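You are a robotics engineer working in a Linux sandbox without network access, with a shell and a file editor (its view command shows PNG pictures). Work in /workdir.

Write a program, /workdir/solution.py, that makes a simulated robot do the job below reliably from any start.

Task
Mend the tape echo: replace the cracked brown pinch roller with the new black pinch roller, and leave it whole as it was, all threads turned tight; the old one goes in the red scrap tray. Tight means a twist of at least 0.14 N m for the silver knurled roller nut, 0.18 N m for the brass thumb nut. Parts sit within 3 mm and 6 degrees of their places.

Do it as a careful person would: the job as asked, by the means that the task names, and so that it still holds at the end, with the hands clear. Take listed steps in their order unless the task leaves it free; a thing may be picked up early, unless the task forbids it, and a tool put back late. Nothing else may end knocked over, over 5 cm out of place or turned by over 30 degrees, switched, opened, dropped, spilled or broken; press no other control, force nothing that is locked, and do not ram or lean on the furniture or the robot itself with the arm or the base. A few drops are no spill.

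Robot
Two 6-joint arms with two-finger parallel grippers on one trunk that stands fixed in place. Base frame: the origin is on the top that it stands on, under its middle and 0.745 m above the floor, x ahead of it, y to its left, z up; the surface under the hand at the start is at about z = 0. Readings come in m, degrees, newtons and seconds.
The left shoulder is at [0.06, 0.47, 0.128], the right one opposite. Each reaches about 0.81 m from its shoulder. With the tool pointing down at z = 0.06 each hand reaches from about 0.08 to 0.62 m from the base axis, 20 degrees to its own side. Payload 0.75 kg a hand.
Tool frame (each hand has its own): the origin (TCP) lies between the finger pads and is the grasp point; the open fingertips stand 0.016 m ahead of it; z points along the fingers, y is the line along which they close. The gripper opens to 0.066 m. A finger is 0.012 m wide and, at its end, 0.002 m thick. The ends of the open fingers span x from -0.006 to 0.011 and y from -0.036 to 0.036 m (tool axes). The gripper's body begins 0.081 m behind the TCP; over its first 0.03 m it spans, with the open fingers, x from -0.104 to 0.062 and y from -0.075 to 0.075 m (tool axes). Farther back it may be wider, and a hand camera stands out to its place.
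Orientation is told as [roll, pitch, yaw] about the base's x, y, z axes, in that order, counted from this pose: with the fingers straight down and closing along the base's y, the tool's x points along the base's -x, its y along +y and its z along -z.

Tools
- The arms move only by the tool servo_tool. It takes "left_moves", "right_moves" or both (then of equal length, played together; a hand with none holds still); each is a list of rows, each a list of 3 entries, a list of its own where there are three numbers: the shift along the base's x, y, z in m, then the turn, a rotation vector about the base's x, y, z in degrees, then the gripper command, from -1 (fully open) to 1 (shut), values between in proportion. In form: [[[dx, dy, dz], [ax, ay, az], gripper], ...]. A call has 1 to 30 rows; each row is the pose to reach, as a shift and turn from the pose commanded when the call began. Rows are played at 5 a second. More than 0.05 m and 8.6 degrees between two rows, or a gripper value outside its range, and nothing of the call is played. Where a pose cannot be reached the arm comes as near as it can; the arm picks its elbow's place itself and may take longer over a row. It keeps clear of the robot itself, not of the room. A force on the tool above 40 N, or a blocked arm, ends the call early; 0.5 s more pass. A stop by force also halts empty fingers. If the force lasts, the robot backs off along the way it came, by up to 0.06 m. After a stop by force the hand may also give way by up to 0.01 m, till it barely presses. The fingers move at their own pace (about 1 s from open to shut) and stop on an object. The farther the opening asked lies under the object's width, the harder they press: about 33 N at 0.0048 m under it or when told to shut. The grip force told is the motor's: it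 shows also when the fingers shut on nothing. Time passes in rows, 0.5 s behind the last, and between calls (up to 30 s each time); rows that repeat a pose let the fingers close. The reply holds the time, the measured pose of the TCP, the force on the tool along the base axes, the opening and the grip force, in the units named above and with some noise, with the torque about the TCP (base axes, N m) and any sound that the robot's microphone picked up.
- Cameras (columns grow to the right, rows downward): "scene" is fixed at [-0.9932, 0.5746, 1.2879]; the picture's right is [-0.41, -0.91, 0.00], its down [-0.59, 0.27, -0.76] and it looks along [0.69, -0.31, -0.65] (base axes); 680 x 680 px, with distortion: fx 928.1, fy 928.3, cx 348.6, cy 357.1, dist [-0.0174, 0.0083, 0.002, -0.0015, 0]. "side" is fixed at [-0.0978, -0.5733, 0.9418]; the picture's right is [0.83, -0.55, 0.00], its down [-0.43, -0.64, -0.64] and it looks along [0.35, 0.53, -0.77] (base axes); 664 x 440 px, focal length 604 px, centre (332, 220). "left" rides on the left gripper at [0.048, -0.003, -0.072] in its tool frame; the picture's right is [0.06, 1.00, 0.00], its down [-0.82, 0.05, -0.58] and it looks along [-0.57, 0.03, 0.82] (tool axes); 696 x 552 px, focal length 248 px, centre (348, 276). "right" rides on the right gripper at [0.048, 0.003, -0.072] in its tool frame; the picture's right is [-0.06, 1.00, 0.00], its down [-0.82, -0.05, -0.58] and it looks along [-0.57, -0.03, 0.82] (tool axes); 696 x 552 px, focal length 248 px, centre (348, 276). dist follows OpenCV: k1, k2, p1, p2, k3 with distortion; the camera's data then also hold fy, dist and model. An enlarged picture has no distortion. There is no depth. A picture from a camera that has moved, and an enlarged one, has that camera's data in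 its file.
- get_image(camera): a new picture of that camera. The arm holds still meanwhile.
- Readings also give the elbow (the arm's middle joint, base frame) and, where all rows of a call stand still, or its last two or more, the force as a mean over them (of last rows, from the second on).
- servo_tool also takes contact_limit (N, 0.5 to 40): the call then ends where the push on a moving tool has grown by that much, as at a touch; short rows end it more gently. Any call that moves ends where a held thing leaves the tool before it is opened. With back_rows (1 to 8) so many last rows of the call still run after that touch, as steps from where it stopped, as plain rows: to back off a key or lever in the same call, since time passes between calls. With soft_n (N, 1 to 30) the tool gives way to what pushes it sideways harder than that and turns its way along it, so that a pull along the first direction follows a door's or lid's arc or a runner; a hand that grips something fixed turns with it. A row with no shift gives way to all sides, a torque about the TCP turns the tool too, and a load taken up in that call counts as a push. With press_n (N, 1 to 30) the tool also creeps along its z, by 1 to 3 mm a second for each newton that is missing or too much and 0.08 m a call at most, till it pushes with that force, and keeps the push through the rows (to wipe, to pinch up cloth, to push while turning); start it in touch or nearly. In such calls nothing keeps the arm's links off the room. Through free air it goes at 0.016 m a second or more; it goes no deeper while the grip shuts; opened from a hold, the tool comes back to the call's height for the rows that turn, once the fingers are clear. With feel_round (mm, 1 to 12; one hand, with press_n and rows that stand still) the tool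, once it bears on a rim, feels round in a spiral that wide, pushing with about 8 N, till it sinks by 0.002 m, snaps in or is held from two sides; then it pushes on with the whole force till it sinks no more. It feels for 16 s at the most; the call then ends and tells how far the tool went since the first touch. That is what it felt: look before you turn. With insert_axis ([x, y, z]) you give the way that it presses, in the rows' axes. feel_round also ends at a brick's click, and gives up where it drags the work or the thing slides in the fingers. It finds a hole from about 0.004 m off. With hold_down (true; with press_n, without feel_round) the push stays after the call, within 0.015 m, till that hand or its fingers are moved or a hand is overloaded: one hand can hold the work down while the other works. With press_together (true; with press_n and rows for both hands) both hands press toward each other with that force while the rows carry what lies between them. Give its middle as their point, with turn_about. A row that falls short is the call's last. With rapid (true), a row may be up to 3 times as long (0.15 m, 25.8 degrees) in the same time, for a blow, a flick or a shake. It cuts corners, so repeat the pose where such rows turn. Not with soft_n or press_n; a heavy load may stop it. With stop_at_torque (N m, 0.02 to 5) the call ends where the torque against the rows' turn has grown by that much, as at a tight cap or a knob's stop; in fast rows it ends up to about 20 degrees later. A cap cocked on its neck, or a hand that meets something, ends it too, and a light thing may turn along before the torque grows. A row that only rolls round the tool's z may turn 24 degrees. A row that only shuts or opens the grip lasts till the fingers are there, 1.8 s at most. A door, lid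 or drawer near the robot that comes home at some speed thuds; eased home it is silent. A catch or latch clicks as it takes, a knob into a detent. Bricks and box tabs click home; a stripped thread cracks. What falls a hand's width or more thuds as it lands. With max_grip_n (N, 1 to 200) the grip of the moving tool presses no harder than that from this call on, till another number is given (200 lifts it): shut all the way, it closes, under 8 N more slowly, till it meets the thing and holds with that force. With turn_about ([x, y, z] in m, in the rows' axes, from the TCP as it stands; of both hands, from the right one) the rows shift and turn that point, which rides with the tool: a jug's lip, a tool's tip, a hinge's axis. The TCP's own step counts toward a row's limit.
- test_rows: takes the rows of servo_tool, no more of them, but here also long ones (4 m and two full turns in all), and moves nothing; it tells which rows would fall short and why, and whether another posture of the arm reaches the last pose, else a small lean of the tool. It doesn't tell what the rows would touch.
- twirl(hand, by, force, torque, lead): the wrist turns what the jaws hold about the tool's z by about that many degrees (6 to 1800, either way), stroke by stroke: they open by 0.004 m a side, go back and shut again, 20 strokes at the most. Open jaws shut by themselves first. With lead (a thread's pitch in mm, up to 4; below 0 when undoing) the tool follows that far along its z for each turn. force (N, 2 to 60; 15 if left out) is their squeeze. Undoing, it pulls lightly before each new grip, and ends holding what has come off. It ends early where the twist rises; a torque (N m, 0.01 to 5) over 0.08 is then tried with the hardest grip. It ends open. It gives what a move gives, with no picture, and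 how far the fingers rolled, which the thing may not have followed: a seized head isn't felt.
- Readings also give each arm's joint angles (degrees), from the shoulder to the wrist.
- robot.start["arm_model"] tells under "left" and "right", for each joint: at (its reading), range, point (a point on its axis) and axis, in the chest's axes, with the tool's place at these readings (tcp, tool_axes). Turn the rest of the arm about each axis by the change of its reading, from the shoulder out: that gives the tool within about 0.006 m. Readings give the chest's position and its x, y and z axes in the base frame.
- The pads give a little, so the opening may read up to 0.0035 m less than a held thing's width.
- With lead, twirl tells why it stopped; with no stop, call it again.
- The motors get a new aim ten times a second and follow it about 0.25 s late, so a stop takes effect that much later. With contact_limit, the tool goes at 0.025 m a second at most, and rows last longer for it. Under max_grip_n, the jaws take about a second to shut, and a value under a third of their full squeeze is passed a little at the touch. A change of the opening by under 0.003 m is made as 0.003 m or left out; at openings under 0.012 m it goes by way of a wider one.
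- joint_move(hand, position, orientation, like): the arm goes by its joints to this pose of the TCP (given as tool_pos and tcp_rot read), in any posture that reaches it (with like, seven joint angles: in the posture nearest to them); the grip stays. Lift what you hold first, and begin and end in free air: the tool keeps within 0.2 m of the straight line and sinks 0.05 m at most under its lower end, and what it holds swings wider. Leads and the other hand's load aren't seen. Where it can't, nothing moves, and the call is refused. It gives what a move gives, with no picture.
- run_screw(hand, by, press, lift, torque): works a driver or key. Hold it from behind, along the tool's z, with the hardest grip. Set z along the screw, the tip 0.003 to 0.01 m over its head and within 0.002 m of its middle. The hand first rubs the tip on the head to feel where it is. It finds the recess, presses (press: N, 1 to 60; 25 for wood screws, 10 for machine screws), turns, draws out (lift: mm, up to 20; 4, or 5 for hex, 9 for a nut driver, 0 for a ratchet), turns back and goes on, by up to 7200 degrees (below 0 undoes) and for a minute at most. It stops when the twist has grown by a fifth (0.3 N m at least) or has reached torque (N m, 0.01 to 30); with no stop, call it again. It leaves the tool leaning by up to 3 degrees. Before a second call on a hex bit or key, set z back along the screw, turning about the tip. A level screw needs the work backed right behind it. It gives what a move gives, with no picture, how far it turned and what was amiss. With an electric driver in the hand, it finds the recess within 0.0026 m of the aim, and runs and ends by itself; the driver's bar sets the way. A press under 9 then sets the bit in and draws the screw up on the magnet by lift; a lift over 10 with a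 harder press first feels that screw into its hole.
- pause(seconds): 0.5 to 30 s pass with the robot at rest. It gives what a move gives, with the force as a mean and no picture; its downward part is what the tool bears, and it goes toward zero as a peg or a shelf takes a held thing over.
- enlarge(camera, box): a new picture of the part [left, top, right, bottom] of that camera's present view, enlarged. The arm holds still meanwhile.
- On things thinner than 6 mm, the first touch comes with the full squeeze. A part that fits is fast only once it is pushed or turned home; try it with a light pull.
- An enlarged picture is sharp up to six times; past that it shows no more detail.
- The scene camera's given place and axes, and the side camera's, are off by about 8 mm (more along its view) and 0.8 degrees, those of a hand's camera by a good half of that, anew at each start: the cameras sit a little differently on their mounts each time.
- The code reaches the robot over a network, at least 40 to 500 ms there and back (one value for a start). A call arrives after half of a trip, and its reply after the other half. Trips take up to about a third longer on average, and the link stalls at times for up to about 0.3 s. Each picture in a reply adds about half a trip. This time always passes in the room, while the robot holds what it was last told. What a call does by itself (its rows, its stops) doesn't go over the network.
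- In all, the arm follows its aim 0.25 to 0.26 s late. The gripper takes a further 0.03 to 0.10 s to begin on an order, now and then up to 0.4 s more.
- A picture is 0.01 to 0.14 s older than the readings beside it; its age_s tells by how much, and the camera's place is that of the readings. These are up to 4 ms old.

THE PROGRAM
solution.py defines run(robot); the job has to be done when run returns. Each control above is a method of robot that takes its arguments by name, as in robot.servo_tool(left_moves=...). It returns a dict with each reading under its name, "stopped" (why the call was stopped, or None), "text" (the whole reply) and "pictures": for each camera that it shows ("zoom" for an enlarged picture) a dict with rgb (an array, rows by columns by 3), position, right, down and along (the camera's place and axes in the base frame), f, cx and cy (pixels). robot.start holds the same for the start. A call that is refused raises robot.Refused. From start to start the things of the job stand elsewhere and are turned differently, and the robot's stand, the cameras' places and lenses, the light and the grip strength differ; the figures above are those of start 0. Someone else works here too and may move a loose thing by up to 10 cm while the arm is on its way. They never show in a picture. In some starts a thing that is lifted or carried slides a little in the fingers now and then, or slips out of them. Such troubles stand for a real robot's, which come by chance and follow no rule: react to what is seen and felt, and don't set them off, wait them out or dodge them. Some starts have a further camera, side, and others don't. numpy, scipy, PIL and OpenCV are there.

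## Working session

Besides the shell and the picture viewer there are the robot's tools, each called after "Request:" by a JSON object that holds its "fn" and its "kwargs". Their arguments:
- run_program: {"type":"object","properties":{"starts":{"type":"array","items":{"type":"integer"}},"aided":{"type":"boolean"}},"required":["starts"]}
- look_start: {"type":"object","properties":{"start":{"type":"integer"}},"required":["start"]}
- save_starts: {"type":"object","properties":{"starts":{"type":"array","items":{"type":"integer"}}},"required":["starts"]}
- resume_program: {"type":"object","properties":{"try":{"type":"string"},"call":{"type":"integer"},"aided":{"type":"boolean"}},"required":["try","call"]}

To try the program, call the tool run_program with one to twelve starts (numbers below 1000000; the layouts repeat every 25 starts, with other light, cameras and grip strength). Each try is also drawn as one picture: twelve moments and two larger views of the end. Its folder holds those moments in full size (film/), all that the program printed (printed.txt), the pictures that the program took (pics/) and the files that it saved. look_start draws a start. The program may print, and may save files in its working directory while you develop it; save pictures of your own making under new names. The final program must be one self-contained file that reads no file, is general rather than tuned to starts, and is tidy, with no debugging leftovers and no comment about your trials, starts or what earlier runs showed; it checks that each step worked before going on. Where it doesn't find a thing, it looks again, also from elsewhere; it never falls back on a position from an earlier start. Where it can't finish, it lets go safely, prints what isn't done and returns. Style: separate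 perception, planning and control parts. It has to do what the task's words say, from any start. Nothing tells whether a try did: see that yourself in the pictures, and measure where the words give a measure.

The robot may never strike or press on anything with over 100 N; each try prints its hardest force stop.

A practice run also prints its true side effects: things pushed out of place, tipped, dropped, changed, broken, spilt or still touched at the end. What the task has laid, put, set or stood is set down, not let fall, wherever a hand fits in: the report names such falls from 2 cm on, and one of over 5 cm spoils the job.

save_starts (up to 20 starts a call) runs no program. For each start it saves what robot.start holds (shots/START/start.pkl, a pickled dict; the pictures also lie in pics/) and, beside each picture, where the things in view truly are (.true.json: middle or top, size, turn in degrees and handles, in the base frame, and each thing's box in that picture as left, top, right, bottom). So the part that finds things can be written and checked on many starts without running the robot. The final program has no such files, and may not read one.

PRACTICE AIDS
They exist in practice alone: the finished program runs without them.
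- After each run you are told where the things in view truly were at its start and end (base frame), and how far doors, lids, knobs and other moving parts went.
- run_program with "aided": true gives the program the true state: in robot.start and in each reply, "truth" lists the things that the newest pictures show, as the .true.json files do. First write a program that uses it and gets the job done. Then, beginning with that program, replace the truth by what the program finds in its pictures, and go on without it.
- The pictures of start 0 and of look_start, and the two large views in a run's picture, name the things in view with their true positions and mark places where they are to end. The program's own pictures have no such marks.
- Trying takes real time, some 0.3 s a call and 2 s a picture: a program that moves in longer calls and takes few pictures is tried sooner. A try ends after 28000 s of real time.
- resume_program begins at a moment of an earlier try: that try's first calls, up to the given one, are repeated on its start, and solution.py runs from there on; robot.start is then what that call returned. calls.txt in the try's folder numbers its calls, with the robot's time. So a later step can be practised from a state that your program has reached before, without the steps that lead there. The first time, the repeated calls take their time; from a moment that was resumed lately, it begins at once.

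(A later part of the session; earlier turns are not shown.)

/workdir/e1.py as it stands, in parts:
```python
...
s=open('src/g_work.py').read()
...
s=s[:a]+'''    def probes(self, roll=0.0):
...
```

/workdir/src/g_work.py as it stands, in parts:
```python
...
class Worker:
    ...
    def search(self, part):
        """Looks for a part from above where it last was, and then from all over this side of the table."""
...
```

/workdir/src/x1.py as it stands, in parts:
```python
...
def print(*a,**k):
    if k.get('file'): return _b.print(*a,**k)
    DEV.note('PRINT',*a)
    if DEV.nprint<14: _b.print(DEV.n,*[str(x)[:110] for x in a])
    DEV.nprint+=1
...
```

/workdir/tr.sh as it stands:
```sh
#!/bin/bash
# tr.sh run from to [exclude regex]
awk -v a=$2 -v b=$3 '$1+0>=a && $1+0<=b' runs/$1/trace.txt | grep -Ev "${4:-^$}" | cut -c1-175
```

```bash
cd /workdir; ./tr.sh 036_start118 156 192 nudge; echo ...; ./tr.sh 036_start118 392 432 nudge
```

```text
156 328s  grip r (-81.9 -110.5 140.0 y27 l0.4) F[2, 1, 2] Mz0.01 w41.0 g0
156 328s  CHECKPOINT 5
156 328s  ===== 5 take off the lid
156 328s  >reach_for lid
158 332s   travel 2 (22.7 0.0 190.5 y-0 l20.0) miss 1.4
159 332s   fit_in deck [-0.1 0.3 -1.1 0.1 0.4 0.1] m225 s0.99 d0.2
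159 332s   fit_in lid [-0.0 -0.0 -0.2 0.0 0.1 -0.0] m122 s0.95 d0.2
159 332s   _note lid (0.0 0.0 70.0 y-0 l0.0)
161 335s   settle 2 [-0.2 -0.1 -1.7 0.2 -0.3 0.2]
162 335s   fit_in deck [-0.1 -0.3 0.0 0.1 -0.0 -0.1] m159 s0.86 d0.2
162 335s   fit_in lid [-0.0 0.2 -0.1 -0.1 0.0 0.0] m112 s0.93 d0.2
162 335s   _note lid (0.0 0.0 70.0 y-0 l0.0)
163 337s   settle 1 [-0.1 0.5 0.7 0.6 -1.1 -0.0]
166 342s   advance 3 of 24.4 left -1.2 r (5.7 -0.5 142.1 y-0 l21.4) F[1, 2, 0] Mz-0.03 w66.0 g0
169 346s   settle 3 [-0.2 -0.3 -0.2 -0.7 0.1 -0.2]
170 348s  grip r (5.7 0.1 143.7 y0 l19.8) F[1, 1, 0] Mz0.04 w55.4 g33
170 348s  >put (169.2 -0.0 0.0 y-0 l0.0)
171 352s   <servo_tool> STOP stopped in row 9 (right hand): the held thing left the tool; the commanded pose is now the measured one 
171 352s  PRINT Setback: the lid slipped out of the fingers
172 353s  grip r (6.2 0.9 236.2 y0 l19.7) F[1, 2, 1] Mz0.04 w13.9 g0
173 355s  >search lid
175 358s   travel 2 (25.6 16.0 228.3 y38 l8.5) miss 0.5
176 358s   fit_in deck [2.3 -2.9 2.1 1.0 -0.3 0.9] m106 s0.36 d1.3
176 358s   fit_in deck [29.1 -7.4 -7.2 1.3 7.8 1.0] m94 s0.29 d1.0
176 358s   fit_in lid [7.5 8.7 -3.8 41.4 -5.1 32.9] m68 s0.42 d1.2
176 358s   fit_in lid [-7.0 -5.7 -3.8 41.6 -7.4 37.3] m58 s0.38 d2.3
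176 358s   fit_in lid [-1.2 4.5 1.7 7.9 0.8 1.9] m68 s0.35 d0.9
176 358s   fit_in lid [-13.2 2.8 -1.9 1.5 -16.1 0.7] m45 s0.47 d4.0
177 366s   travel 1 (-15.4 24.9 228.3 y130 l8.5) miss 1.5
178 366s   fit_in deck [0.3 4.9 4.8 -0.3 -0.5 0.4] m105 s0.36 d1.0
178 366s   fit_in deck [24.5 19.0 8.2 -2.2 5.0 -0.2] m107 s0.34 d0.8
178 366s   fit_in lid [-0.1 -11.0 3.9 47.2 -2.5 -22.9] m107 s0.61 d2.0
178 366s   fit_in lid [16.6 8.7 -7.1 -9.3 20.9 2.6] m43 s0.46 d3.6
178 366s   fit_in lid [-7.5 -0.2 -4.0 10.2 -29.2 2.2] m33 s0.23 d1.3
178 366s   fit_in lid [1.4 3.5 4.1 47.3 -0.2 -21.6] m101 s0.54 d2.0
180 377s   travel 2 (15.5 -24.7 228.3 y-54 l8.5) miss 1.5
181 377s   fit_in deck [1.9 4.4 5.9 -0.2 -0.1 0.3] m102 s0.37 d1.4
181 377s   fit_in deck [31.0 10.4 -3.1 -0.3 8.7 0.3] m112 s0.37 d0.8
181 377s   fit_in lid [15.0 1.3 -10.9 29.3 21.6 -7.4] m68 s0.60 d2.0
181 377s   fit_in lid [16.9 0.5 -7.5 -10.3 16.5 3.4] m56 s0.46 d1.9
181 377s   fit_in lid [17.5 4.0 -6.0 19.0 19.9 -5.1] m51 s0.36 d1.8
181 377s   fit_in lid [17.6 6.8 -5.9 3.8 18.5 -0.9] m64 s0.46 d1.3
182 383s   travel 1 (21.5 -20.1 290.5 y-26 l14.3) miss 0.8
183 383s   fit_in deck [-0.3 0.5 0.5 0.1 -0.1 0.3] m158 s0.43 d1.4
183 383s   fit_in deck [-0.5 0.6 0.6 0.0 -0.1 0.3] m161 s0.44 d1.8
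183 383s   fit_in lid [0.9 19.0 8.7 -23.6 -9.0 4.5] m109 s0.47 d1.0
183 383s   fit_in lid [2.2 -0.9 -0.4 25.3 1.3 -3.1] m82 s0.63 d4.2
183 383s   fit_in lid [-0.0 0.4 -17.8 -17.9 3.9 0.2] m97 s0.52 d1.2
183 383s   fit_in lid [-4.4 8.5 -23.0 -11.9 3.8 2.9] m92 s0.80 d0.5
184 388s   travel 1 (-63.6 -12.4 290.5 y-26 l14.3) miss 0.6
185 388s   fit_in deck [-0.4 0.4 -0.6 0.0 0.1 0.3] m142 s0.57 d1.7
185 388s   fit_in deck [5.1 7.9 28.0 -4.0 0.8 0.6] m135 s0.58 d1.9
185 388s   fit_in lid [2.9 5.4 -1.2 -4.1 3.1 0.5] m64 s0.40 d1.1
185 388s   fit_in lid [-2.8 0.8 -2.0 0.3 -0.0 0.2] m82 s0.76 d0.9
185 388s   fit_in lid [3.9 -14.3 6.4 -3.2 12.5 0.3] m58 s0.38 d1.0
185 388s   fit_in lid [2.9 6.4 1.8 -5.5 9.6 0.2] m58 s0.45 d1.1
186 394s   travel 1 (95.9 88.3 290.8 y-26 l13.0) miss 2.0
187 394s   fit_in deck [-5.0 1.5 4.5 -0.2 -1.1 0.4] m221 s0.51 d1.2
187 394s   fit_in deck [-7.6 1.1 7.1 -0.1 -1.8 0.4] m227 s0.52 d1.1
187 394s   fit_in lid [4.1 -0.5 4.1 7.7 5.0 -3.8] m83 s0.59 d0.3
187 394s   fit_in lid [7.1 0.5 -3.7 9.2 -8.8 -5.7] m89 s0.43 d0.8
187 394s   fit_in lid [4.9 -0.4 1.2 6.8 11.0 -2.9] m80 s0.50 d0.3
187 394s   fit_in lid [6.5 31.9 1.9 -32.5 -11.3 3.1] m110 s0.47 d0.9
188 400s   travel 1 (120.6 -67.9 290.6 y-26 l14.3) miss 1.4
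189 400s   fit_in deck [0.6 0.5 1.1 0.1 -0.1 0.3] m167 s0.55 d1.7
189 400s   fit_in deck [3.0 -20.1 -32.2 1.9 -4.2 0.2] m168 s0.42 d2.2
189 400s   fit_in lid [-7.8 2.6 7.5 -10.6 -5.7 1.5] m102 s0.65 d0.5
189 400s   fit_in lid [-0.5 -4.5 1.9 39.5 -15.4 4.3] m64 s0.52 d6.6
189 400s   fit_in lid [-3.4 4.6 8.4 6.4 -19.6 -2.8] m63 s0.34 d1.1
189 400s   fit_in lid [-5.4 11.0 -15.5 18.8 4.7 -6.4] m69 s0.37 d1.4
190 406s   travel 1 (29.8 -279.4 290.2 y-26 l14.3) miss 1.6
191 406s   fit_in lid [6.6 -12.2 -0.1 14.4 16.4 5.0] m88 s0.67 d1.0
191 406s   fit_in lid [16.5 7.7 -5.6 -15.4 14.6 4.2] m81 s0.65 d2.0
191 406s   fit_in lid [-3.3 0.8 -5.3 47.7 6.4 -6.7] m57 s0.36 d1.1
191 406s   fit_in lid [-2.3 -0.6 -4.1 8.6 -1.7 -2.5] m80 s0.40 d0.7
192 410s   travel 1 (80.1 -359.2 290.2 y-26 l14.3) miss 2.7
...
392 1016s   fit_in lid [12.5 6.0 -11.5 -4.6 13.4 0.9] m71 s0.45 d1.0
392 1016s   fit_in lid [-8.1 9.1 -17.2 -11.7 16.4 1.8] m74 s0.44 d0.8
392 1016s   fit_in lid [0.8 -15.6 -2.8 30.0 -1.5 -4.2] m73 s0.45 d1.7
392 1016s   fit_in lid [-3.3 9.3 -0.3 14.7 -7.8 -1.5] m81 s0.37 d0.7
393 1021s   travel 1 (127.3 283.1 290.5 y-26 l14.1) miss 1.6
394 1021s   fit_in lid [0.8 15.8 3.4 -15.6 12.6 -4.1] m79 s0.49 d0.8
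394 1021s   fit_in lid [-1.6 24.2 -12.3 43.1 -10.5 -0.8] m96 s0.51 d1.0
394 1021s   fit_in lid [5.8 18.0 -9.9 -29.8 -8.6 -8.5] m77 s0.41 d1.0
394 1021s   fit_in lid [4.7 6.3 -29.1 17.1 13.9 11.1] m104 s0.45 d1.0
395 1027s   travel 1 (333.3 203.4 291.4 y-27 l9.3) miss 2.1
396 1027s   fit_in lid [8.3 -1.8 19.2 -5.3 -31.6 0.3] m135 s0.65 d1.4
396 1027s   fit_in lid [17.7 0.1 12.6 11.9 -30.6 10.4] m134 s0.64 d1.9
396 1027s   fit_in lid [16.4 0.1 8.2 10.6 -30.6 9.7] m163 s0.70 d1.5
396 1027s   fit_in lid [19.2 -17.6 13.0 -1.2 -31.2 2.7] m150 s0.72 d1.4
397 1032s   travel 1 (234.4 319.3 290.9 y-26 l14.1) miss 3.9
398 1032s   fit_in lid [12.0 5.3 -5.8 -1.8 30.3 -4.7] m108 s0.52 d0.7
398 1032s   fit_in lid [-10.3 7.1 -5.2 -2.2 30.5 -4.5] m112 s0.54 d0.7
398 1032s   fit_in lid [6.2 21.0 -15.6 49.2 7.1 -3.5] m70 s0.37 d1.0
398 1032s   fit_in lid [-2.4 5.5 -5.6 5.6 -4.8 -1.6] m90 s0.58 d1.2
399 1037s   travel 1 (359.5 346.6 291.4 y-26 l14.1) miss 2.7
400 1037s   fit_in lid [-0.5 4.9 2.3 -18.2 -2.7 -3.5] m71 s0.53 d0.9
400 1037s   fit_in lid [12.1 2.3 8.4 19.3 -42.5 11.8] m83 s0.44 d2.0
400 1037s   fit_in lid [-4.8 -1.6 -14.5 12.3 15.1 6.2] m85 s0.41 d1.1
400 1037s   fit_in lid [9.9 2.5 25.6 -5.2 42.8 -6.4] m202 s0.97 d6.2
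400 1037s   _note lid (555.8 204.5 44.4 y-34 l43.1)
401 1042s  travel 1 (323.1 498.5 301.1 y-26 l0.2) miss 2.3
401 1042s  >reach_for lid
401 1042s  PRINT Setback: the right hand has no way to take the lid
402 1044s  >search lid
404 1049s   travel 2 (95.9 88.3 290.8 y-26 l13.0) miss 0.6
405 1049s   fit_in deck [-1.4 -0.0 1.0 0.2 -0.1 0.4] m174 s0.45 d1.6
405 1049s   fit_in deck [11.2 15.4 -16.5 -2.8 3.7 2.0] m153 s0.40 d1.0
405 1049s   fit_in lid [6.4 1.5 -6.9 10.8 -6.8 -6.0] m85 s0.41 d0.9
405 1049s   fit_in lid [5.4 34.0 3.3 -33.1 -6.6 1.9] m99 s0.42 d0.9
405 1049s   fit_in lid [25.5 0.3 14.1 -4.3 35.2 -3.8] m178 s0.92 d6.4
405 1049s   _note lid (389.3 -114.7 28.3 y-32 l35.5)
405 1049s  >reach_for lid
405 1049s  PRINT Setback: the right hand has no way to take the lid
406 1054s  >search lid
408 1059s   travel 2 (290.1 -132.5 250.4 y8 l19.5) miss 1.1
409 1059s   fit_in lid [1.1 2.0 9.3 -11.6 -35.4 -1.2] m94 s0.53 d1.9
409 1059s   fit_in lid [10.6 4.1 14.6 1.5 -28.5 5.0] m124 s0.69 d1.2
409 1059s   fit_in lid [-3.1 -1.2 -0.0 -8.8 8.7 -4.0] m96 s0.41 d1.1
409 1059s   fit_in lid [4.4 0.4 17.0 2.3 -28.7 -3.0] m138 s0.66 d1.0
410 1066s   travel 1 (295.5 -99.2 234.6 y98 l23.3) miss 1.5
411 1066s   fit_in lid [17.0 2.5 4.8 20.2 -25.1 6.1] m122 s0.60 d0.8
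411 1066s   fit_in lid [11.9 5.7 7.6 -13.5 -24.1 -11.5] m114 s0.61 d0.9
411 1066s   fit_in lid [-1.3 7.7 9.2 21.1 -31.2 12.7] m102 s0.65 d0.9
411 1066s   fit_in lid [-6.3 2.0 -0.8 3.6 -20.5 6.2] m80 s0.51 d0.9
414 1078s   travel 3 (313.9 -155.1 230.9 y-82 l20.3) miss 1.9
415 1078s   fit_in lid [2.2 6.8 4.2 51.9 -27.0 18.3] m84 s0.76 d2.8
415 1078s   fit_in lid [7.0 0.7 3.0 36.8 -25.8 19.6] m87 s0.60 d1.6
415 1078s   fit_in lid [0.0 -1.9 5.1 56.7 -30.8 23.0] m89 s0.55 d1.7
415 1078s   fit_in lid [-1.6 4.6 11.6 -17.3 -34.4 -2.0] m75 s0.51 d0.9
416 1084s   travel 1 (120.6 -67.9 290.6 y-26 l14.3) miss 2.9
417 1084s   fit_in lid [-1.2 -6.2 4.1 -24.7 4.3 2.2] m87 s0.54 d1.0
417 1084s   fit_in lid [4.9 1.9 34.5 1.4 38.0 -3.5] m113 s0.59 d1.6
417 1084s   fit_in lid [0.1 -3.0 2.9 4.6 -4.3 5.6] m94 s0.50 d1.6
417 1084s   fit_in lid [2.5 -7.6 -0.1 38.6 -5.0 -4.9] m110 s0.62 d3.2
418 1089s   travel 1 (95.9 88.3 290.8 y-26 l13.0) miss 1.4
419 1089s   fit_in deck [-2.6 -1.5 2.1 -0.4 -0.4 0.7] m195 s0.51 d1.2
419 1089s   fit_in deck [10.0 15.1 -15.3 -2.8 3.5 2.1] m147 s0.38 d1.0
419 1089s   fit_in lid [6.8 6.9 -7.2 8.3 -7.7 -5.5] m110 s0.47 d0.7
419 1089s   fit_in lid [7.7 27.2 7.4 -35.1 -14.7 5.1] m110 s0.47 d0.9
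419 1089s   fit_in lid [25.1 -0.3 14.4 -5.0 34.8 -6.0] m194 s0.93 d6.3
419 1089s   _note lid (388.7 -115.2 28.5 y-34 l35.2)
419 1089s  >reach_for lid
419 1089s  PRINT Setback: the right hand has no way to take the lid
420 1095s  >search lid
422 1099s   travel 2 (289.6 -132.9 250.4 y8 l19.5) miss 2.3
423 1099s   fit_in lid [14.9 2.1 7.3 4.4 -35.6 6.1] m115 s0.70 d1.7
423 1099s   fit_in lid [15.2 -11.3 4.9 -37.0 -27.9 -15.8] m135 s0.67 d1.3
423 1099s   fit_in lid [10.9 1.9 16.2 6.9 -37.2 5.7] m62 s0.48 d3.2
423 1099s   fit_in lid [-2.9 1.2 -4.2 -9.1 3.5 -3.7] m97 s0.42 d1.0
424 1106s   travel 1 (295.0 -99.6 234.6 y98 l23.3) miss 2.0
425 1106s   fit_in lid [10.7 -5.1 8.9 -14.8 -23.9 -12.1] m126 s0.64 d0.8
425 1106s   fit_in lid [-1.7 3.8 7.4 11.9 -34.8 8.5] m66 s0.57 d2.6
425 1106s   fit_in lid [11.2 13.8 13.9 -4.2 -24.7 -6.7] m118 s0.53 d1.0
425 1106s   fit_in lid [-4.7 1.5 -2.3 4.6 -24.2 6.5] m79 s0.50 d1.9
428 1118s   travel 3 (313.4 -155.6 230.9 y-82 l20.3) miss 2.5
429 1118s   fit_in lid [3.7 0.7 4.9 37.4 -25.1 19.0] m87 s0.61 d1.9
429 1118s   fit_in lid [2.4 17.3 3.4 44.9 -27.8 13.9] m97 s0.70 d1.6
429 1118s   fit_in lid [6.1 -9.1 0.1 20.2 -24.6 12.6] m116 s0.67 d2.4
429 1118s   fit_in lid [15.1 14.7 -24.2 14.2 -61.5 5.2] m128 s0.70 d0.9
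430 1124s   travel 1 (120.6 -67.9 290.6 y-26 l14.3) miss 0.9
431 1124s   fit_in lid [-1.0 -6.7 4.0 -25.3 -0.9 4.4] m93 s0.57 d0.8
431 1124s   fit_in lid [16.7 6.5 21.5 -5.0 40.3 -4.0] m191 s0.92 d5.1
431 1124s   _note lid (389.8 -131.5 38.8 y-32 l40.6)
431 1124s  >reach_for lid
431 1124s  PRINT Setback: the right hand has no way to take the lid
431 1124s  PRINT NOT DONE take off the lid
432 1129s  travel 1 (-46.0 -298.4 300.1 y-26 l0.1) miss 1.1
```

```bash
cd /workdir && ./tr.sh 036_start115 735 943 "nudge|fit_in|roll|grip |settle|see_load|_adopt" | head -120; cat rep.py
```

```text
735 1392s    PRINT The right brass thumb nut is tight: the wrist reads 0.32 N m.
738 1395s  _note right brass thumb nut (-0.4 -76.2 125.0 y-0 l0.0)
739 1396s  CHECKPOINT 16
739 1396s  ===== 16 fit the left brass thumb nut
739 1396s  >reach_for left brass thumb nut
741 1401s   travel 2 (-84.3 -57.5 138.0 y12 l0.0) miss 0.5
742 1401s   _note left brass thumb nut (-84.4 -57.4 70.0 y2 l0.0)
745 1405s   _note left brass thumb nut (-84.5 -57.8 70.0 y2 l0.0)
749 1412s   advance 2 of 13.5 left -0.2 r (-85.4 -58.0 87.8 y13 l0.6) F[0, -1, -1] Mz-0.01 w40.3 g0
754 1420s  travel 2 (-84.9 -58.1 107.9 y12 l0.5) miss 1.0
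755 1420s  >start_thread left brass thumb nut
758 1432s   travel 3 (-18.2 71.0 169.9 y-165 l0.0) miss 1.1
759 1432s   sight_pin True
760 1435s   travel 1 (1.2 76.5 168.4 y-165 l0.0) miss 0.4
773 1452s   line_up 14 load (0.1 76.3 140.0 y-165 l0.3)
777 1459s   advance 4 of 7.5 left 4.1 r (2.0 76.4 156.9 y-165 l0.6) F[0, -2, -1] Mz0.00 w25.7 g33
777 1459s   lower_to 132.5: load (0.6 75.8 136.6 y-165 l0.6)
779 1462s   travel 2 (1.3 76.5 168.3 y-165 l0.0) miss 1.6
786 1470s   line_up 9 load (0.0 76.1 140.1 y-165 l0.3)
791 1478s   advance 5 of 7.6 left 3.2 r (1.3 76.7 156.0 y-165 l0.6) F[3, 3, 6] Mz0.03 w25.7 g33
791 1478s   lower_to 132.5: load (-0.2 76.0 135.7 y-165 l0.6)
793 1482s   travel 2 (2.6 76.6 168.3 y-165 l0.0) miss 0.4
800 1490s   line_up 9 load (1.3 76.3 140.7 y-165 l0.2)
806 1500s   advance 6 of 8.2 left 3.4 r (1.8 75.6 156.2 y-165 l1.0) F[-1, 0, 0] Mz-0.03 w25.7 g33
806 1500s   lower_to 132.5: load (0.3 74.8 136.0 y-165 l1.0)
808 1503s   travel 2 (0.6 77.7 168.3 y-165 l0.0) miss 0.9
821 1520s   line_up 15 load (-0.6 77.3 139.6 y-165 l0.1)
825 1526s   advance 4 of 7.1 left 3.3 r (0.6 77.8 156.0 y-165 l0.7) F[-2, -5, -2] Mz0.01 w25.7 g33
825 1526s   lower_to 132.5: load (-0.8 76.9 135.8 y-165 l0.7)
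827 1530s   travel 2 (0.6 75.5 168.3 y-165 l0.0) miss 1.6
834 1538s   line_up 9 load (-0.7 74.5 140.1 y-165 l0.2)
841 1550s   advance 7 of 7.6 left 3.3 r (1.5 76.1 156.1 y-165 l0.5) F[-4, -6, -3] Mz-0.03 w25.7 g34
841 1550s   lower_to 132.5: load (0.3 75.4 135.8 y-165 l0.5)
843 1553s   travel 2 (-18.1 71.3 172.2 y-165 l0.0) miss 1.9
844 1553s   sight_pin False
845 1556s   travel 1 (1.3 76.8 168.2 y-165 l0.0) miss 1.0
849 1560s   line_up 5 load (-0.2 75.6 140.4 y-165 l0.2)
851 1563s   advance 2 of 7.9 left 7.1 r (1.2 76.1 159.8 y-165 l0.3) F[-1, -2, -1] Mz-0.02 w25.7 g34
851 1563s   lower_to 132.5: load (-0.1 75.4 139.6 y-165 l0.3)
853 1566s   travel 2 (1.3 76.7 168.2 y-165 l0.0) miss 0.6
870 1589s   line_up 19 load (0.1 75.7 139.3 y-165 l0.1)
872 1593s   advance 2 of 6.8 left 7.7 r (1.3 77.0 160.0 y-165 l0.1) F[-2, -6, -3] Mz0.01 w25.7 g33
872 1593s   lower_to 132.5: load (0.1 76.3 140.2 y-165 l0.1)
874 1596s   travel 2 (-0.2 76.7 167.8 y-165 l0.0) miss 0.4
885 1610s   line_up 13 load (-1.2 76.0 139.9 y-165 l0.2)
889 1617s   advance 4 of 7.4 left -1.9 r (1.0 76.6 150.4 y-165 l0.8) F[1, 3, -2] Mz0.00 w25.7 g33
889 1617s   lower_to 132.5: load (-0.2 75.9 130.6 y-165 l0.8)
890 1619s   bear_down r (1.0 76.6 150.4 y-165 l0.8) F[0, -3, 3] Mz0.04 w25.7 g33
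891 1622s   stroke 0.862 False
894 1627s   comes_away False r (0.3 77.5 148.9 y-115 l1.1) F[2, 6, 6] Mz0.00 w25.7 g33
894 1627s  >screw_down left brass thumb nut
900 1638s   bear_down r (0.1 75.8 148.2 y-146 l0.1) F[-4, -8, 1] Mz-0.06 w26.3 g18
901 1642s   stroke 0.913 False
906 1652s   bear_down r (-0.4 75.5 147.7 y-147 l0.1) F[-2, -4, -1] Mz-0.08 w26.4 g18
907 1656s   stroke 0.913 False
913 1669s   stroke 0.913 False
919 1683s   stroke 0.913 False
926 1701s   stroke 0.914 False
931 1714s   <servo_tool> STOP stopped in row 22 (right hand): the torque grew by the amount asked; the commanded pose is now the measured one 
931 1714s   stroke 0.664 True
931 1714s   >tighten left brass thumb nut
936 1720s    PRINT The left brass thumb nut is tight: the wrist reads 0.28 N m.
939 1723s  _note left brass thumb nut (-0.2 75.9 125.0 y0 l0.0)
940 1725s  CHECKPOINT 17
940 1725s  ===== 17 take the hands away
942 1730s  travel 2 (-90.1 -370.6 296.7 y-17 l0.4) miss 1.5
943 1731s  CHECKPOINT 18
943 1731s  PRINT done
"""offline replay: current sources + a run's checkpoints and pictures"""
from ana import *
import sys, time
__name__='rep'
exec(''.join(open('src/'+f).read() for f in ['a_head.py','b_edges.py','c_models.py','d_find.py','e_plan.py','f_hand.py','g_work.py','h_job.py']))
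class U(pickle.Unpickler):
    def persistent_load(s,i): return None if i=='robot' else globals()[i]
def ck(run,k,leaflet=False):
    n,job=U(open(f"{run}/ck{k}.pkl","rb")).load()
    for w in (job.left,job.right):
        w.hand.sounds=set(); w.fixed_at=getattr(w,"fixed_at",np.inf)
        if not hasattr(w.hand.arm,"senses") and w is job.right: w.hand.arm.senses=np.ones(6)
    if leaflet and not hasattr(job.bench,"leaflet"):
        b=job.bench; b.leaflet=Bench().leaflet; b.parts.append(b.leaflet); b.leaflet.pose=find_leaflet(b,job.right.hand.frame)
    return n,job
_logs={}
def log_of(run):
    if run not in _logs: _logs[run]={n:(name,kw,r) for n,name,kw,r in load_log(run)}
    return _logs[run]
def picture_at(run,n,hand,masked=True):
    L=log_of(run); k=n
    while k in L and hand.side+'_tool_pos' not in L[k][2]: k-=1
    if k not in L: k=0
    hand._take(L[k][2])
    c,p=list(L[n][2]['pictures'].items())[0]
    pic=Picture(dict(p,rgb=rgb(p)))
    if c!='zoom': pic.camera=hand.pose@hand.mount
    else:
        k=n
        while 'zoom' in L[k][2]['pictures']: k-=1
        main=list(L[k][2]['pictures'].values())[0]
        pic.camera=hand.pose@hand.mount@inv(Picture(dict(main,rgb=np.zeros((9,9,3),np.uint8))).told)@pic.told
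    return hand._masked(pic) if masked else pic
def mm(tw): return np.round(np.r_[tw[:3]*1000,np.degrees(tw[3:])],1)
def crop(pic,point,half,scale,pts=None):
    c=np.round(pic.project(point)).astype(int)
    M=np.array([[scale,0,-(c[0]-half-.5)*scale-.5],[0,scale,-(c[1]-half-.5)*scale-.5]],float)
    im=cv2.warpAffine(pic.rgb[:,:,::-1].copy(),M,(2*half*scale,2*half*scale),flags=cv2.INTER_CUBIC)
    if pts is not None:
        for q in pic.project(pts)@M[:,:2].T+M[:,2]: cv2.circle(im,tuple(np.round(q).astype(int)),1,(0,255,0),-1)
    return im
```

```bash
cd /workdir && for d in runs/0[23]*_start*; do [ -f $d/trace.txt ] || continue; if grep -q "left the tool" $d/trace.txt; then echo "== $d"; grep -B3 -A7 "left the tool" $d/trace.txt | grep -v "fit_in\|nudge\|PRINT" | cut -c1-150 | head -9; fi; done
```

```text
== runs/021_start0
233 436s   advance 3 of 5.0 left -1.4 r (-0.3 75.7 152.4 y-107 l0.4) F[-1, -4, -3] Mz-0.04 w26.0 g17
233 436s  >put (-85.0 -60.0 70.0 y-0 l0.0)
234 439s   <servo_tool> STOP stopped in row 5 (right hand): the held thing left the tool; the commanded pose is now the measured one 
235 440s  grip r (-0.1 75.7 167.7 y-107 l0.1) F[2, 4, 1] Mz-0.03 w14.0 g0
236 442s  >search left brass thumb nut
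239 450s   travel 3 (4.2 58.0 228.5 y88 l6.4) miss 2.1
--
278 510s    settle 3 [0.6 0.1 1.9 0.5 -0.7 0.1]
279 511s   grip r (0.3 76.0 146.6 y-32 l0.7) F[-1, -5, -1] Mz0.08 w26.0 g20
== runs/023_start0
53 107s    settle 3 [0.2 -0.0 -0.5 0.0 0.1 -0.1]
54 108s   grip l (-0.1 76.5 143.7 y90 l0.1) F[1, 2, 0] Mz-0.01 w25.7 g33
55 110s   <servo_tool> STOP stopped in row 7 (left hand): the held thing left the tool; the commanded pose is now the measured one 
56 111s  grip l (-14.9 74.9 146.1 y-55 l1.7) F[-4, -3, 3] Mz-0.04 w13.3 g0
57 113s  >unscrew left brass thumb nut
57 113s   >reach_for left brass thumb nut
60 121s    travel 3 (-0.4 76.1 193.0 y100 l0.0) miss 1.5
61 121s    _note left brass thumb nut (0.1 75.9 125.0 y-0 l0.0)
--
== runs/023_start2
741 1313s   see_load held (0.1 0.3 25.5 y-0 l0.0)
742 1315s   <servo_tool>  stops so far: 2, the hardest at 43 N
743 1316s   <servo_tool> STOP stopped in row 4 (right hand): the held thing left the tool; the commanded pose is now the measured one stops so far: 2,
744 1317s  <servo_tool>  stops so far: 2, the hardest at 43 N
744 1317s  grip r (0.5 73.7 174.3 y-165 l1.3) F[0, 2, 0] Mz0.00 w14.0 g0
745 1319s  <servo_tool>  stops so far: 2, the hardest at 43 N
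745 1319s  >search left brass thumb nut
746 1320s   <joint_move>  stops so far: 2, the hardest at 43 N
747 1326s   <servo_tool>  stops so far: 2, the hardest at 43 N
== runs/027_start10
753 1300s   settle 1 [-0.1 0.5 -1.0 -0.1 -0.3 -0.2]
754 1301s  grip r (-278.8 69.9 71.9 y-46 l14.3) F[0, -2, 0] Mz0.07 w55.4 g31
754 1301s  >slip_on 
755 1303s   <servo_tool> STOP stopped in row 7 (right hand): the held thing left the tool; the commanded pose is now the measured one 
756 1304s  grip r (-278.1 69.5 143.7 y-46 l14.1) F[0, 0, 0] Mz0.00 w21.8 g0
757 1306s  >search lid
760 1315s   travel 3 (-262.9 19.6 234.9 y103 l13.3) miss 1.9
== runs/027_start11
970 1598s   settle 3 [0.2 -3.1 -8.9 -0.7 -0.8 -0.2]
971 1599s   grip r (1.2 75.5 156.3 y-160 l0.9) F[0, -3, 0] Mz-0.07 w25.7 g19
972 1603s   <servo_tool> STOP stopped in row 13 (right hand): the held thing left the tool; the commanded pose is now the measured one 
972 1603s   roll q6 121.3 lead -0.0 r (-2.4 79.3 160.1 y-84 l0.7) F[0, -1, 0] Mz-0.02 w0.0 g26
972 1603s   stroke 0.791 True
973 1607s   roll q6 -163.7 lead -1.3 r (-1.0 78.8 157.4 y-158 l2.1) F[4, 4, 1] Mz0.00 w35.0 g0
977 1612s   settle 3 [-0.3 0.2 -7.7 0.8 0.5 0.0]
978 1614s   grip r (0.1 76.3 154.2 y-158 l1.0) F[0, -2, -2] Mz0.00 w26.7 g19
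979 1620s   roll q6 164.7 lead 0.3 r (-2.1 75.6 153.6 y-128 l0.6) F[-4, -6, 0] Mz0.02 w26.1 g20
== runs/027_start15
610 1199s   settle 2 [-0.2 -0.3 -1.5 0.2 0.3 -0.0]
612 1203s   advance 2 of 15.5 left -1.0 r (-85.3 -108.9 87.0 y45 l0.4) F[0, -1, -1] Mz0.00 w40.0 g0
613 1204s  grip r (-85.2 -108.8 87.3 y45 l0.4) F[0, -1, -1] Mz0.00 w26.2 g33
614 1206s  <servo_tool> STOP stopped in row 4 (right hand): the held thing left the tool; the commanded pose is now the measured one 
615 1207s  grip r (-84.6 -107.9 97.9 y45 l0.4) F[-1, -2, 0] Mz0.01 w14.0 g0
616 1209s  >search right brass thumb nut
618 1212s   travel 2 (-52.4 -84.0 222.7 y41 l8.5) miss 1.1
620 1212s   _note right brass thumb nut (-84.7 -108.1 70.0 y0 l0.0)
== runs/030_start35
617 1243s  see_load held (0.2 -0.3 17.9 y-0 l0.0)
617 1243s  >start_thread right brass thumb nut
618 1246s   <servo_tool> STOP stopped in row 8 (right hand): the held thing left the tool; the commanded pose is now the measured one 
619 1248s  grip r (-86.5 -114.1 165.5 y66 l0.6) F[0, -1, 0] Mz-0.01 w14.1 g0
620 1250s  >search right brass thumb nut
622 1253s   travel 2 (-70.9 -79.1 221.1 y65 l8.5) miss 2.2
624 1253s   _note right brass thumb nut (-85.5 -106.9 64.5 y0 l0.0)
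== runs/030_start37
697 1267s   roll q6 75.9 lead 0.0 r (-7.5 -79.0 143.6 y2 l1.5) F[-10, -5, 1] Mz-0.05 w20.7 g8
697 1267s   stroke 0.663 True
697 1267s   >tighten right brass thumb nut
698 1268s    <servo_tool> STOP stopped in row 1 (right hand): the held thing left the tool; the commanded pose is now the measured one 
699 1270s  grip r (-12.6 -79.5 143.5 y3 l2.2) F[0, 2, 2] Mz-0.02 w14.0 g0
700 1272s  >reach_for right brass thumb nut
702 1277s   travel 2 (0.7 -76.0 194.0 y80 l0.0) miss 1.1
703 1277s   _note right brass thumb nut (1.0 -75.9 125.0 y-0 l0.0)
== runs/031_start35
619 1246s  see_load held (0.4 -0.1 18.3 y-0 l0.0)
619 1246s  >start_thread right brass thumb nut
620 1250s   <servo_tool> STOP stopped in row 8 (right hand): the held thing left the tool; the commanded pose is now the measured one 
621 1251s  grip r (-85.7 -110.2 166.2 y67 l0.4) F[0, 0, -1] Mz0.01 w14.1 g0
622 1253s  >search right brass thumb nut
624 1256s   travel 2 (-70.2 -75.4 221.1 y65 l8.5) miss 1.2
626 1256s   _note right brass thumb nut (-85.8 -106.6 70.0 y0 l0.0)
--
711 1429s   settle 2 [0.5 -0.1 -1.1 -0.2 -0.4 -0.0]
== runs/034_start58
750 1564s  see_load held (-0.7 0.2 18.5 y-0 l0.0)
750 1564s  >start_thread left brass thumb nut
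751 1568s   <servo_tool> STOP stopped in row 6 (right hand): the held thing left the tool; the commanded pose is now the measured one 
752 1569s  grip r (-83.1 -59.7 166.6 y7 l0.6) F[0, -1, -1] Mz0.07 w13.9 g0
753 1571s  >search left brass thumb nut
755 1576s   travel 2 (-49.0 -31.1 217.1 y46 l8.5) miss 1.6
757 1576s   _note left brass thumb nut (-82.2 -58.9 70.0 y-0 l0.0)
== runs/034_start63
101 232s   settle 1 [0.2 0.5 0.1 0.7 -0.4 0.8]
102 234s   grip r (0.3 76.3 149.3 y-92 l0.5) F[1, 2, 3] Mz0.03 w26.0 g19
103 236s   <servo_tool> STOP stopped in row 9 (right hand): the held thing left the tool; the commanded pose is now the measured one 
104 238s  grip r (-11.7 71.3 150.8 y59 l2.8) F[0, 0, 0] Mz-0.04 w14.0 g0
105 240s  >unscrew left brass thumb nut
105 240s   >reach_for left brass thumb nut
108 248s    travel 3 (0.0 76.0 199.4 y-80 l0.0) miss 1.5
109 248s    _note left brass thumb nut (0.1 76.6 131.5 y0 l0.0)
== runs/035_start85
666 1232s   _note right brass thumb nut (-85.5 -111.7 70.0 y67 l0.0)
668 1236s   advance 2 of 15.9 left -0.8 r (-85.0 -111.6 87.2 y67 l0.5) F[0, 2, 0] Mz0.00 w39.9 g0
669 1237s  grip r (-84.8 -111.7 87.4 y67 l0.3) F[0, 0, 0] Mz0.02 w26.0 g33
670 1239s  <servo_tool> STOP stopped in row 4 (right hand): the held thing left the tool; the commanded pose is now the measured one 
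671 1240s  grip r (-85.0 -110.6 98.6 y67 l0.3) F[-1, -2, 0] Mz-0.02 w13.9 g0
672 1242s  >search right brass thumb nut
674 1245s   travel 2 (-71.7 -79.5 217.3 y65 l8.5) miss 1.4
== runs/035_start87
804 1356s  see_load held (0.6 -0.0 18.5 y-0 l0.0)
804 1356s  >start_thread left brass thumb nut
805 1360s   <servo_tool> STOP stopped in row 7 (right hand): the held thing left the tool; the commanded pose is now the measured one 
806 1361s  grip r (-85.4 -63.1 184.6 y16 l0.7) F[1, 0, 0] Mz-0.03 w14.1 g0
807 1363s  >search left brass thumb nut
809 1368s   travel 2 (-83.8 -25.7 217.4 y91 l8.5) miss 1.7
811 1368s   _note left brass thumb nut (-87.6 -63.1 70.0 y-0 l0.0)
== runs/035_start93
562 1204s   settle 3 [0.0 -0.4 0.0 -0.3 -0.4 0.1]
563 1206s  grip r (176.4 3.9 76.1 y1 l20.2) F[-4, -6, 0] Mz-0.03 w55.4 g33
563 1206s  >slip_on 
564 1209s   <servo_tool> STOP stopped in row 10 (right hand): the held thing left the tool; the commanded pose is now the measured one 
565 1211s  grip r (175.1 3.7 181.3 y1 l13.8) F[-6, -7, -4] Mz0.00 w13.9 g0
566 1213s  >search lid
568 1217s   travel 2 (183.6 7.3 224.0 y26 l0.9) miss 0.5
569 1217s   _note lid (206.3 -5.9 1.2 y-17 l0.0)
569 1217s  >reach_for lid
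== runs/036_start115
619 1176s   advance 5 of 25.4 left 0.5 r (-73.3 -399.7 73.1 y-45 l19.6) F[-1, 0, -1] Mz-0.04 w65.8 g0
620 1178s  grip r (-73.7 -399.5 73.4 y-45 l19.7) F[-1, 0, 0] Mz-0.03 w55.4 g33
620 1178s  >slip_on 
621 1180s   <servo_tool> STOP stopped in row 8 (right hand): the held thing left the tool; the commanded pose is now the measured one 
622 1182s  grip r (-75.2 -400.0 153.1 y-45 l19.6) F[0, 2, 0] Mz0.03 w14.0 g0
623 1184s  >search lid
625 1187s   travel 2 (-50.4 -407.0 222.2 y-17 l8.5) miss 1.5
626 1187s   _note lid (-84.0 -397.3 -1.4 y-45 l0.0)
626 1187s  >reach_for lid
== runs/036_start118
169 346s   settle 3 [-0.2 -0.3 -0.2 -0.7 0.1 -0.2]
170 348s  grip r (5.7 0.1 143.7 y0 l19.8) F[1, 1, 0] Mz0.04 w55.4 g33
170 348s  >put (169.2 -0.0 0.0 y-0 l0.0)
171 352s   <servo_tool> STOP stopped in row 9 (right hand): the held thing left the tool; the commanded pose is now the measured one 
172 353s  grip r (6.2 0.9 236.2 y0 l19.7) F[1, 2, 1] Mz0.04 w13.9 g0
173 355s  >search lid
175 358s   travel 2 (25.6 16.0 228.3 y38 l8.5) miss 0.5
```

View /workdir/runs/036_start118/film.png

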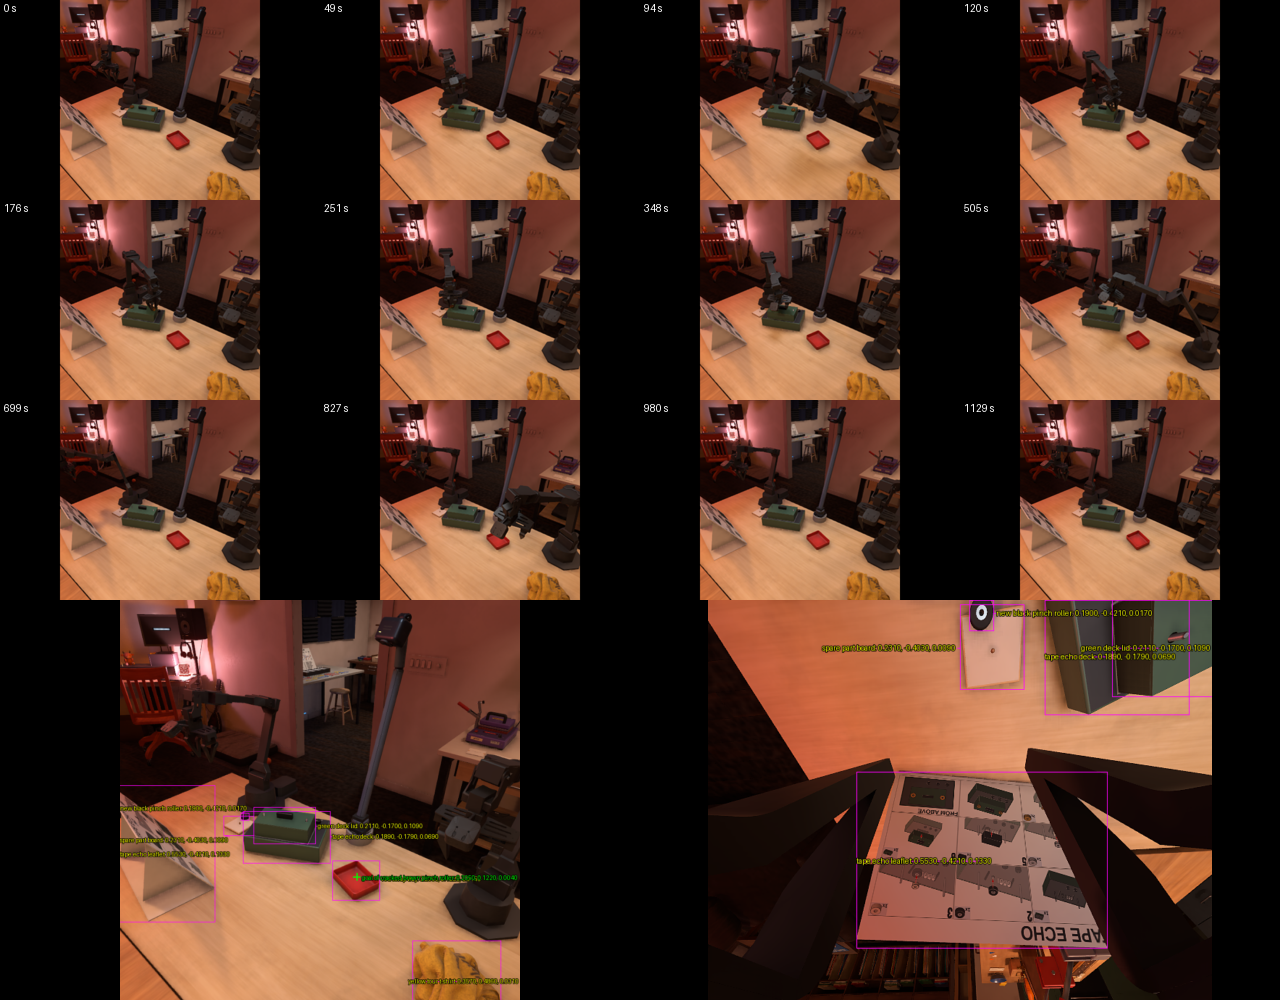

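```bash
cd /workdir && python3 - <<'EOF'
import glob,re,collections
st=collections.defaultdict(list)
for f in sorted(glob.glob('runs/03[0-6]_*/trace.txt')):
    L=open(f).read().splitlines()
    for a,b in zip(L,L[1:]):
        m=re.search(r'fit_in (.*?) \[.*\] m(\d+) s([\d.]+) d([\d.]+)',a)
        if m and '_note '+m[1] in b:
            st[m[1]].append((float(m[4]),float(m[3]),int(m[2]),f[5:-10],a.split()[0]))
for k,v in st.items():
    v.sort(reverse=True); print(k,len(v),[x for x in v[:7]])
    print('    low share',sorted((x[1],x[3],x[4]) for x in v)[:4])
EOF
```

```text
new roller 251 [(1.4, 0.96, 72, '030_start30', '24'), (1.3, 0.82, 72, '036_start100', '24'), (1.2, 0.75, 82, '035_start78', '24'), (1.2, 0.74, 81, '034_start53', '26'), (1.2, 0.72, 78, '036_start103', '27'), (1.1, 0.86, 93, '030_start37', '24'), (1.0, 0.96, 103, '036_start111', '24')]
    low share [(0.7, '030_start29', '24'), (0.72, '036_start103', '27'), (0.74, '034_start53', '26'), (0.74, '036_start115', '412')]
scrap tray 103 [(0.9, 0.96, 98, '030_start27', '45'), (0.9, 0.94, 96, '035_start88', '41'), (0.9, 0.93, 86, '034_start61', '41'), (0.9, 0.91, 93, '030_start28', '50'), (0.9, 0.8, 101, '030_start35', '51'), (0.8, 0.97, 99, '034_start67', '41'), (0.8, 0.97, 99, '030_start26', '41')]
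    low share [(0.72, '035_start85', '51'), (0.73, '036_start110', '49'), (0.77, '030_start43', '37'), (0.78, '034_start60', '53')]
left brass thumb nut 293 [(0.9, 0.9, 61, '031_start35', '727'), (0.8, 0.91, 62, '034_start58', '757'), (0.8, 0.88, 60, '035_start87', '811'), (0.8, 0.88, 60, '031_start35', '722'), (0.8, 0.87, 59, '031_start35', '732'), (0.8, 0.84, 57, '030_start37', '858'), (0.7, 0.81, 66, '034_start58', '110')]
    low share [(0.7, '036_start115', '745'), (0.76, '030_start37', '740'), (0.76, '035_start79', '880'), (0.78, '035_start80', '693')]
right brass thumb nut 296 [(0.8, 1.0, 68, '031_start35', '626'), (0.8, 0.85, 58, '035_start85', '682'), (0.8, 0.71, 48, '030_start35', '636'), (0.8, 0.71, 48, '030_start35', '628'), (0.8, 0.69, 47, '030_start35', '624'), (0.7, 0.94, 64, '033_start28', '703'), (0.7, 0.93, 63, '035_start85', '684')]
    low share [(0.69, '030_start35', '624'), (0.71, '030_start35', '628'), (0.71, '030_start35', '632'), (0.71, '030_start35', '636')]
lid 313 [(6.4, 0.92, 178, '036_start118', '405'), (6.3, 0.93, 194, '036_start118', '419'), (6.2, 0.97, 202, '036_start118', '400'), (5.1, 0.92, 191, '036_start118', '431'), (1.2, 0.68, 113, '034_start68', '770'), (0.5, 0.71, 52, '034_start68', '781'), (0.4, 0.98, 118, '035_start93', '569')]
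    low share [(0.66, '034_start68', '792'), (0.68, '034_start68', '770'), (0.68, '034_start68', '805'), (0.71, '034_start68', '781')]
head cover 276 [(0.3, 1.0, 74, '036_start111', '553'), (0.3, 1.0, 74, '036_start111', '517'), (0.3, 1.0, 74, '036_start111', '212'), (0.3, 1.0, 74, '036_start111', '189'), (0.3, 1.0, 74, '035_start93', '190'), (0.3, 1.0, 74, '035_start88', '507'), (0.3, 1.0, 74, '035_start88', '480')]
    low share [(0.85, '034_start63', '239'), (0.91, '030_start30', '214'), (0.91, '035_start87', '657'), (0.91, '036_start103', '536')]
silver roller nut 276 [(0.7, 0.96, 65, '036_start115', '449'), (0.7, 0.89, 73, '036_start103', '527'), (0.7, 0.89, 73, '030_start34', '515'), (0.7, 0.89, 73, '030_start26', '568'), (0.7, 0.87, 72, '034_start58', '225'), (0.7, 0.87, 71, '034_start60', '538'), (0.7, 0.85, 69, '036_start100', '229')]
    low share [(0.68, '034_start67', '524'), (0.7, '036_start119', '537'), (0.77, '035_start87', '272'), (0.77, '036_start113', '228')]
spacer 276 [(0.6, 1.0, 82, '035_start79', '324'), (0.6, 1.0, 82, '035_start77', '312'), (0.6, 1.0, 82, '034_start58', '299'), (0.6, 1.0, 82, '034_start50', '417'), (0.6, 1.0, 82, '030_start39', '311'), (0.6, 1.0, 82, '030_start34', '400'), (0.6, 1.0, 81, '035_start91', '437')]
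    low share [(0.78, '030_start27', '392'), (0.79, '035_start84', '278'), (0.8, '036_start108', '436'), (0.8, '036_start115', '303')]
old roller 284 [(0.6, 0.99, 105, '035_start85', '384'), (0.6, 0.99, 105, '030_start35', '352'), (0.6, 0.98, 104, '030_start35', '377'), (0.6, 0.97, 104, '034_start60', '378'), (0.6, 0.96, 96, '035_start88', '338'), (0.6, 0.94, 94, '030_start27', '349'), (0.6, 0.93, 91, '034_start67', '349')]
    low share [(0.86, '030_start26', '370'), (0.86, '035_start93', '306'), (0.87, '030_start41', '297'), (0.87, '034_start60', '328')]
```

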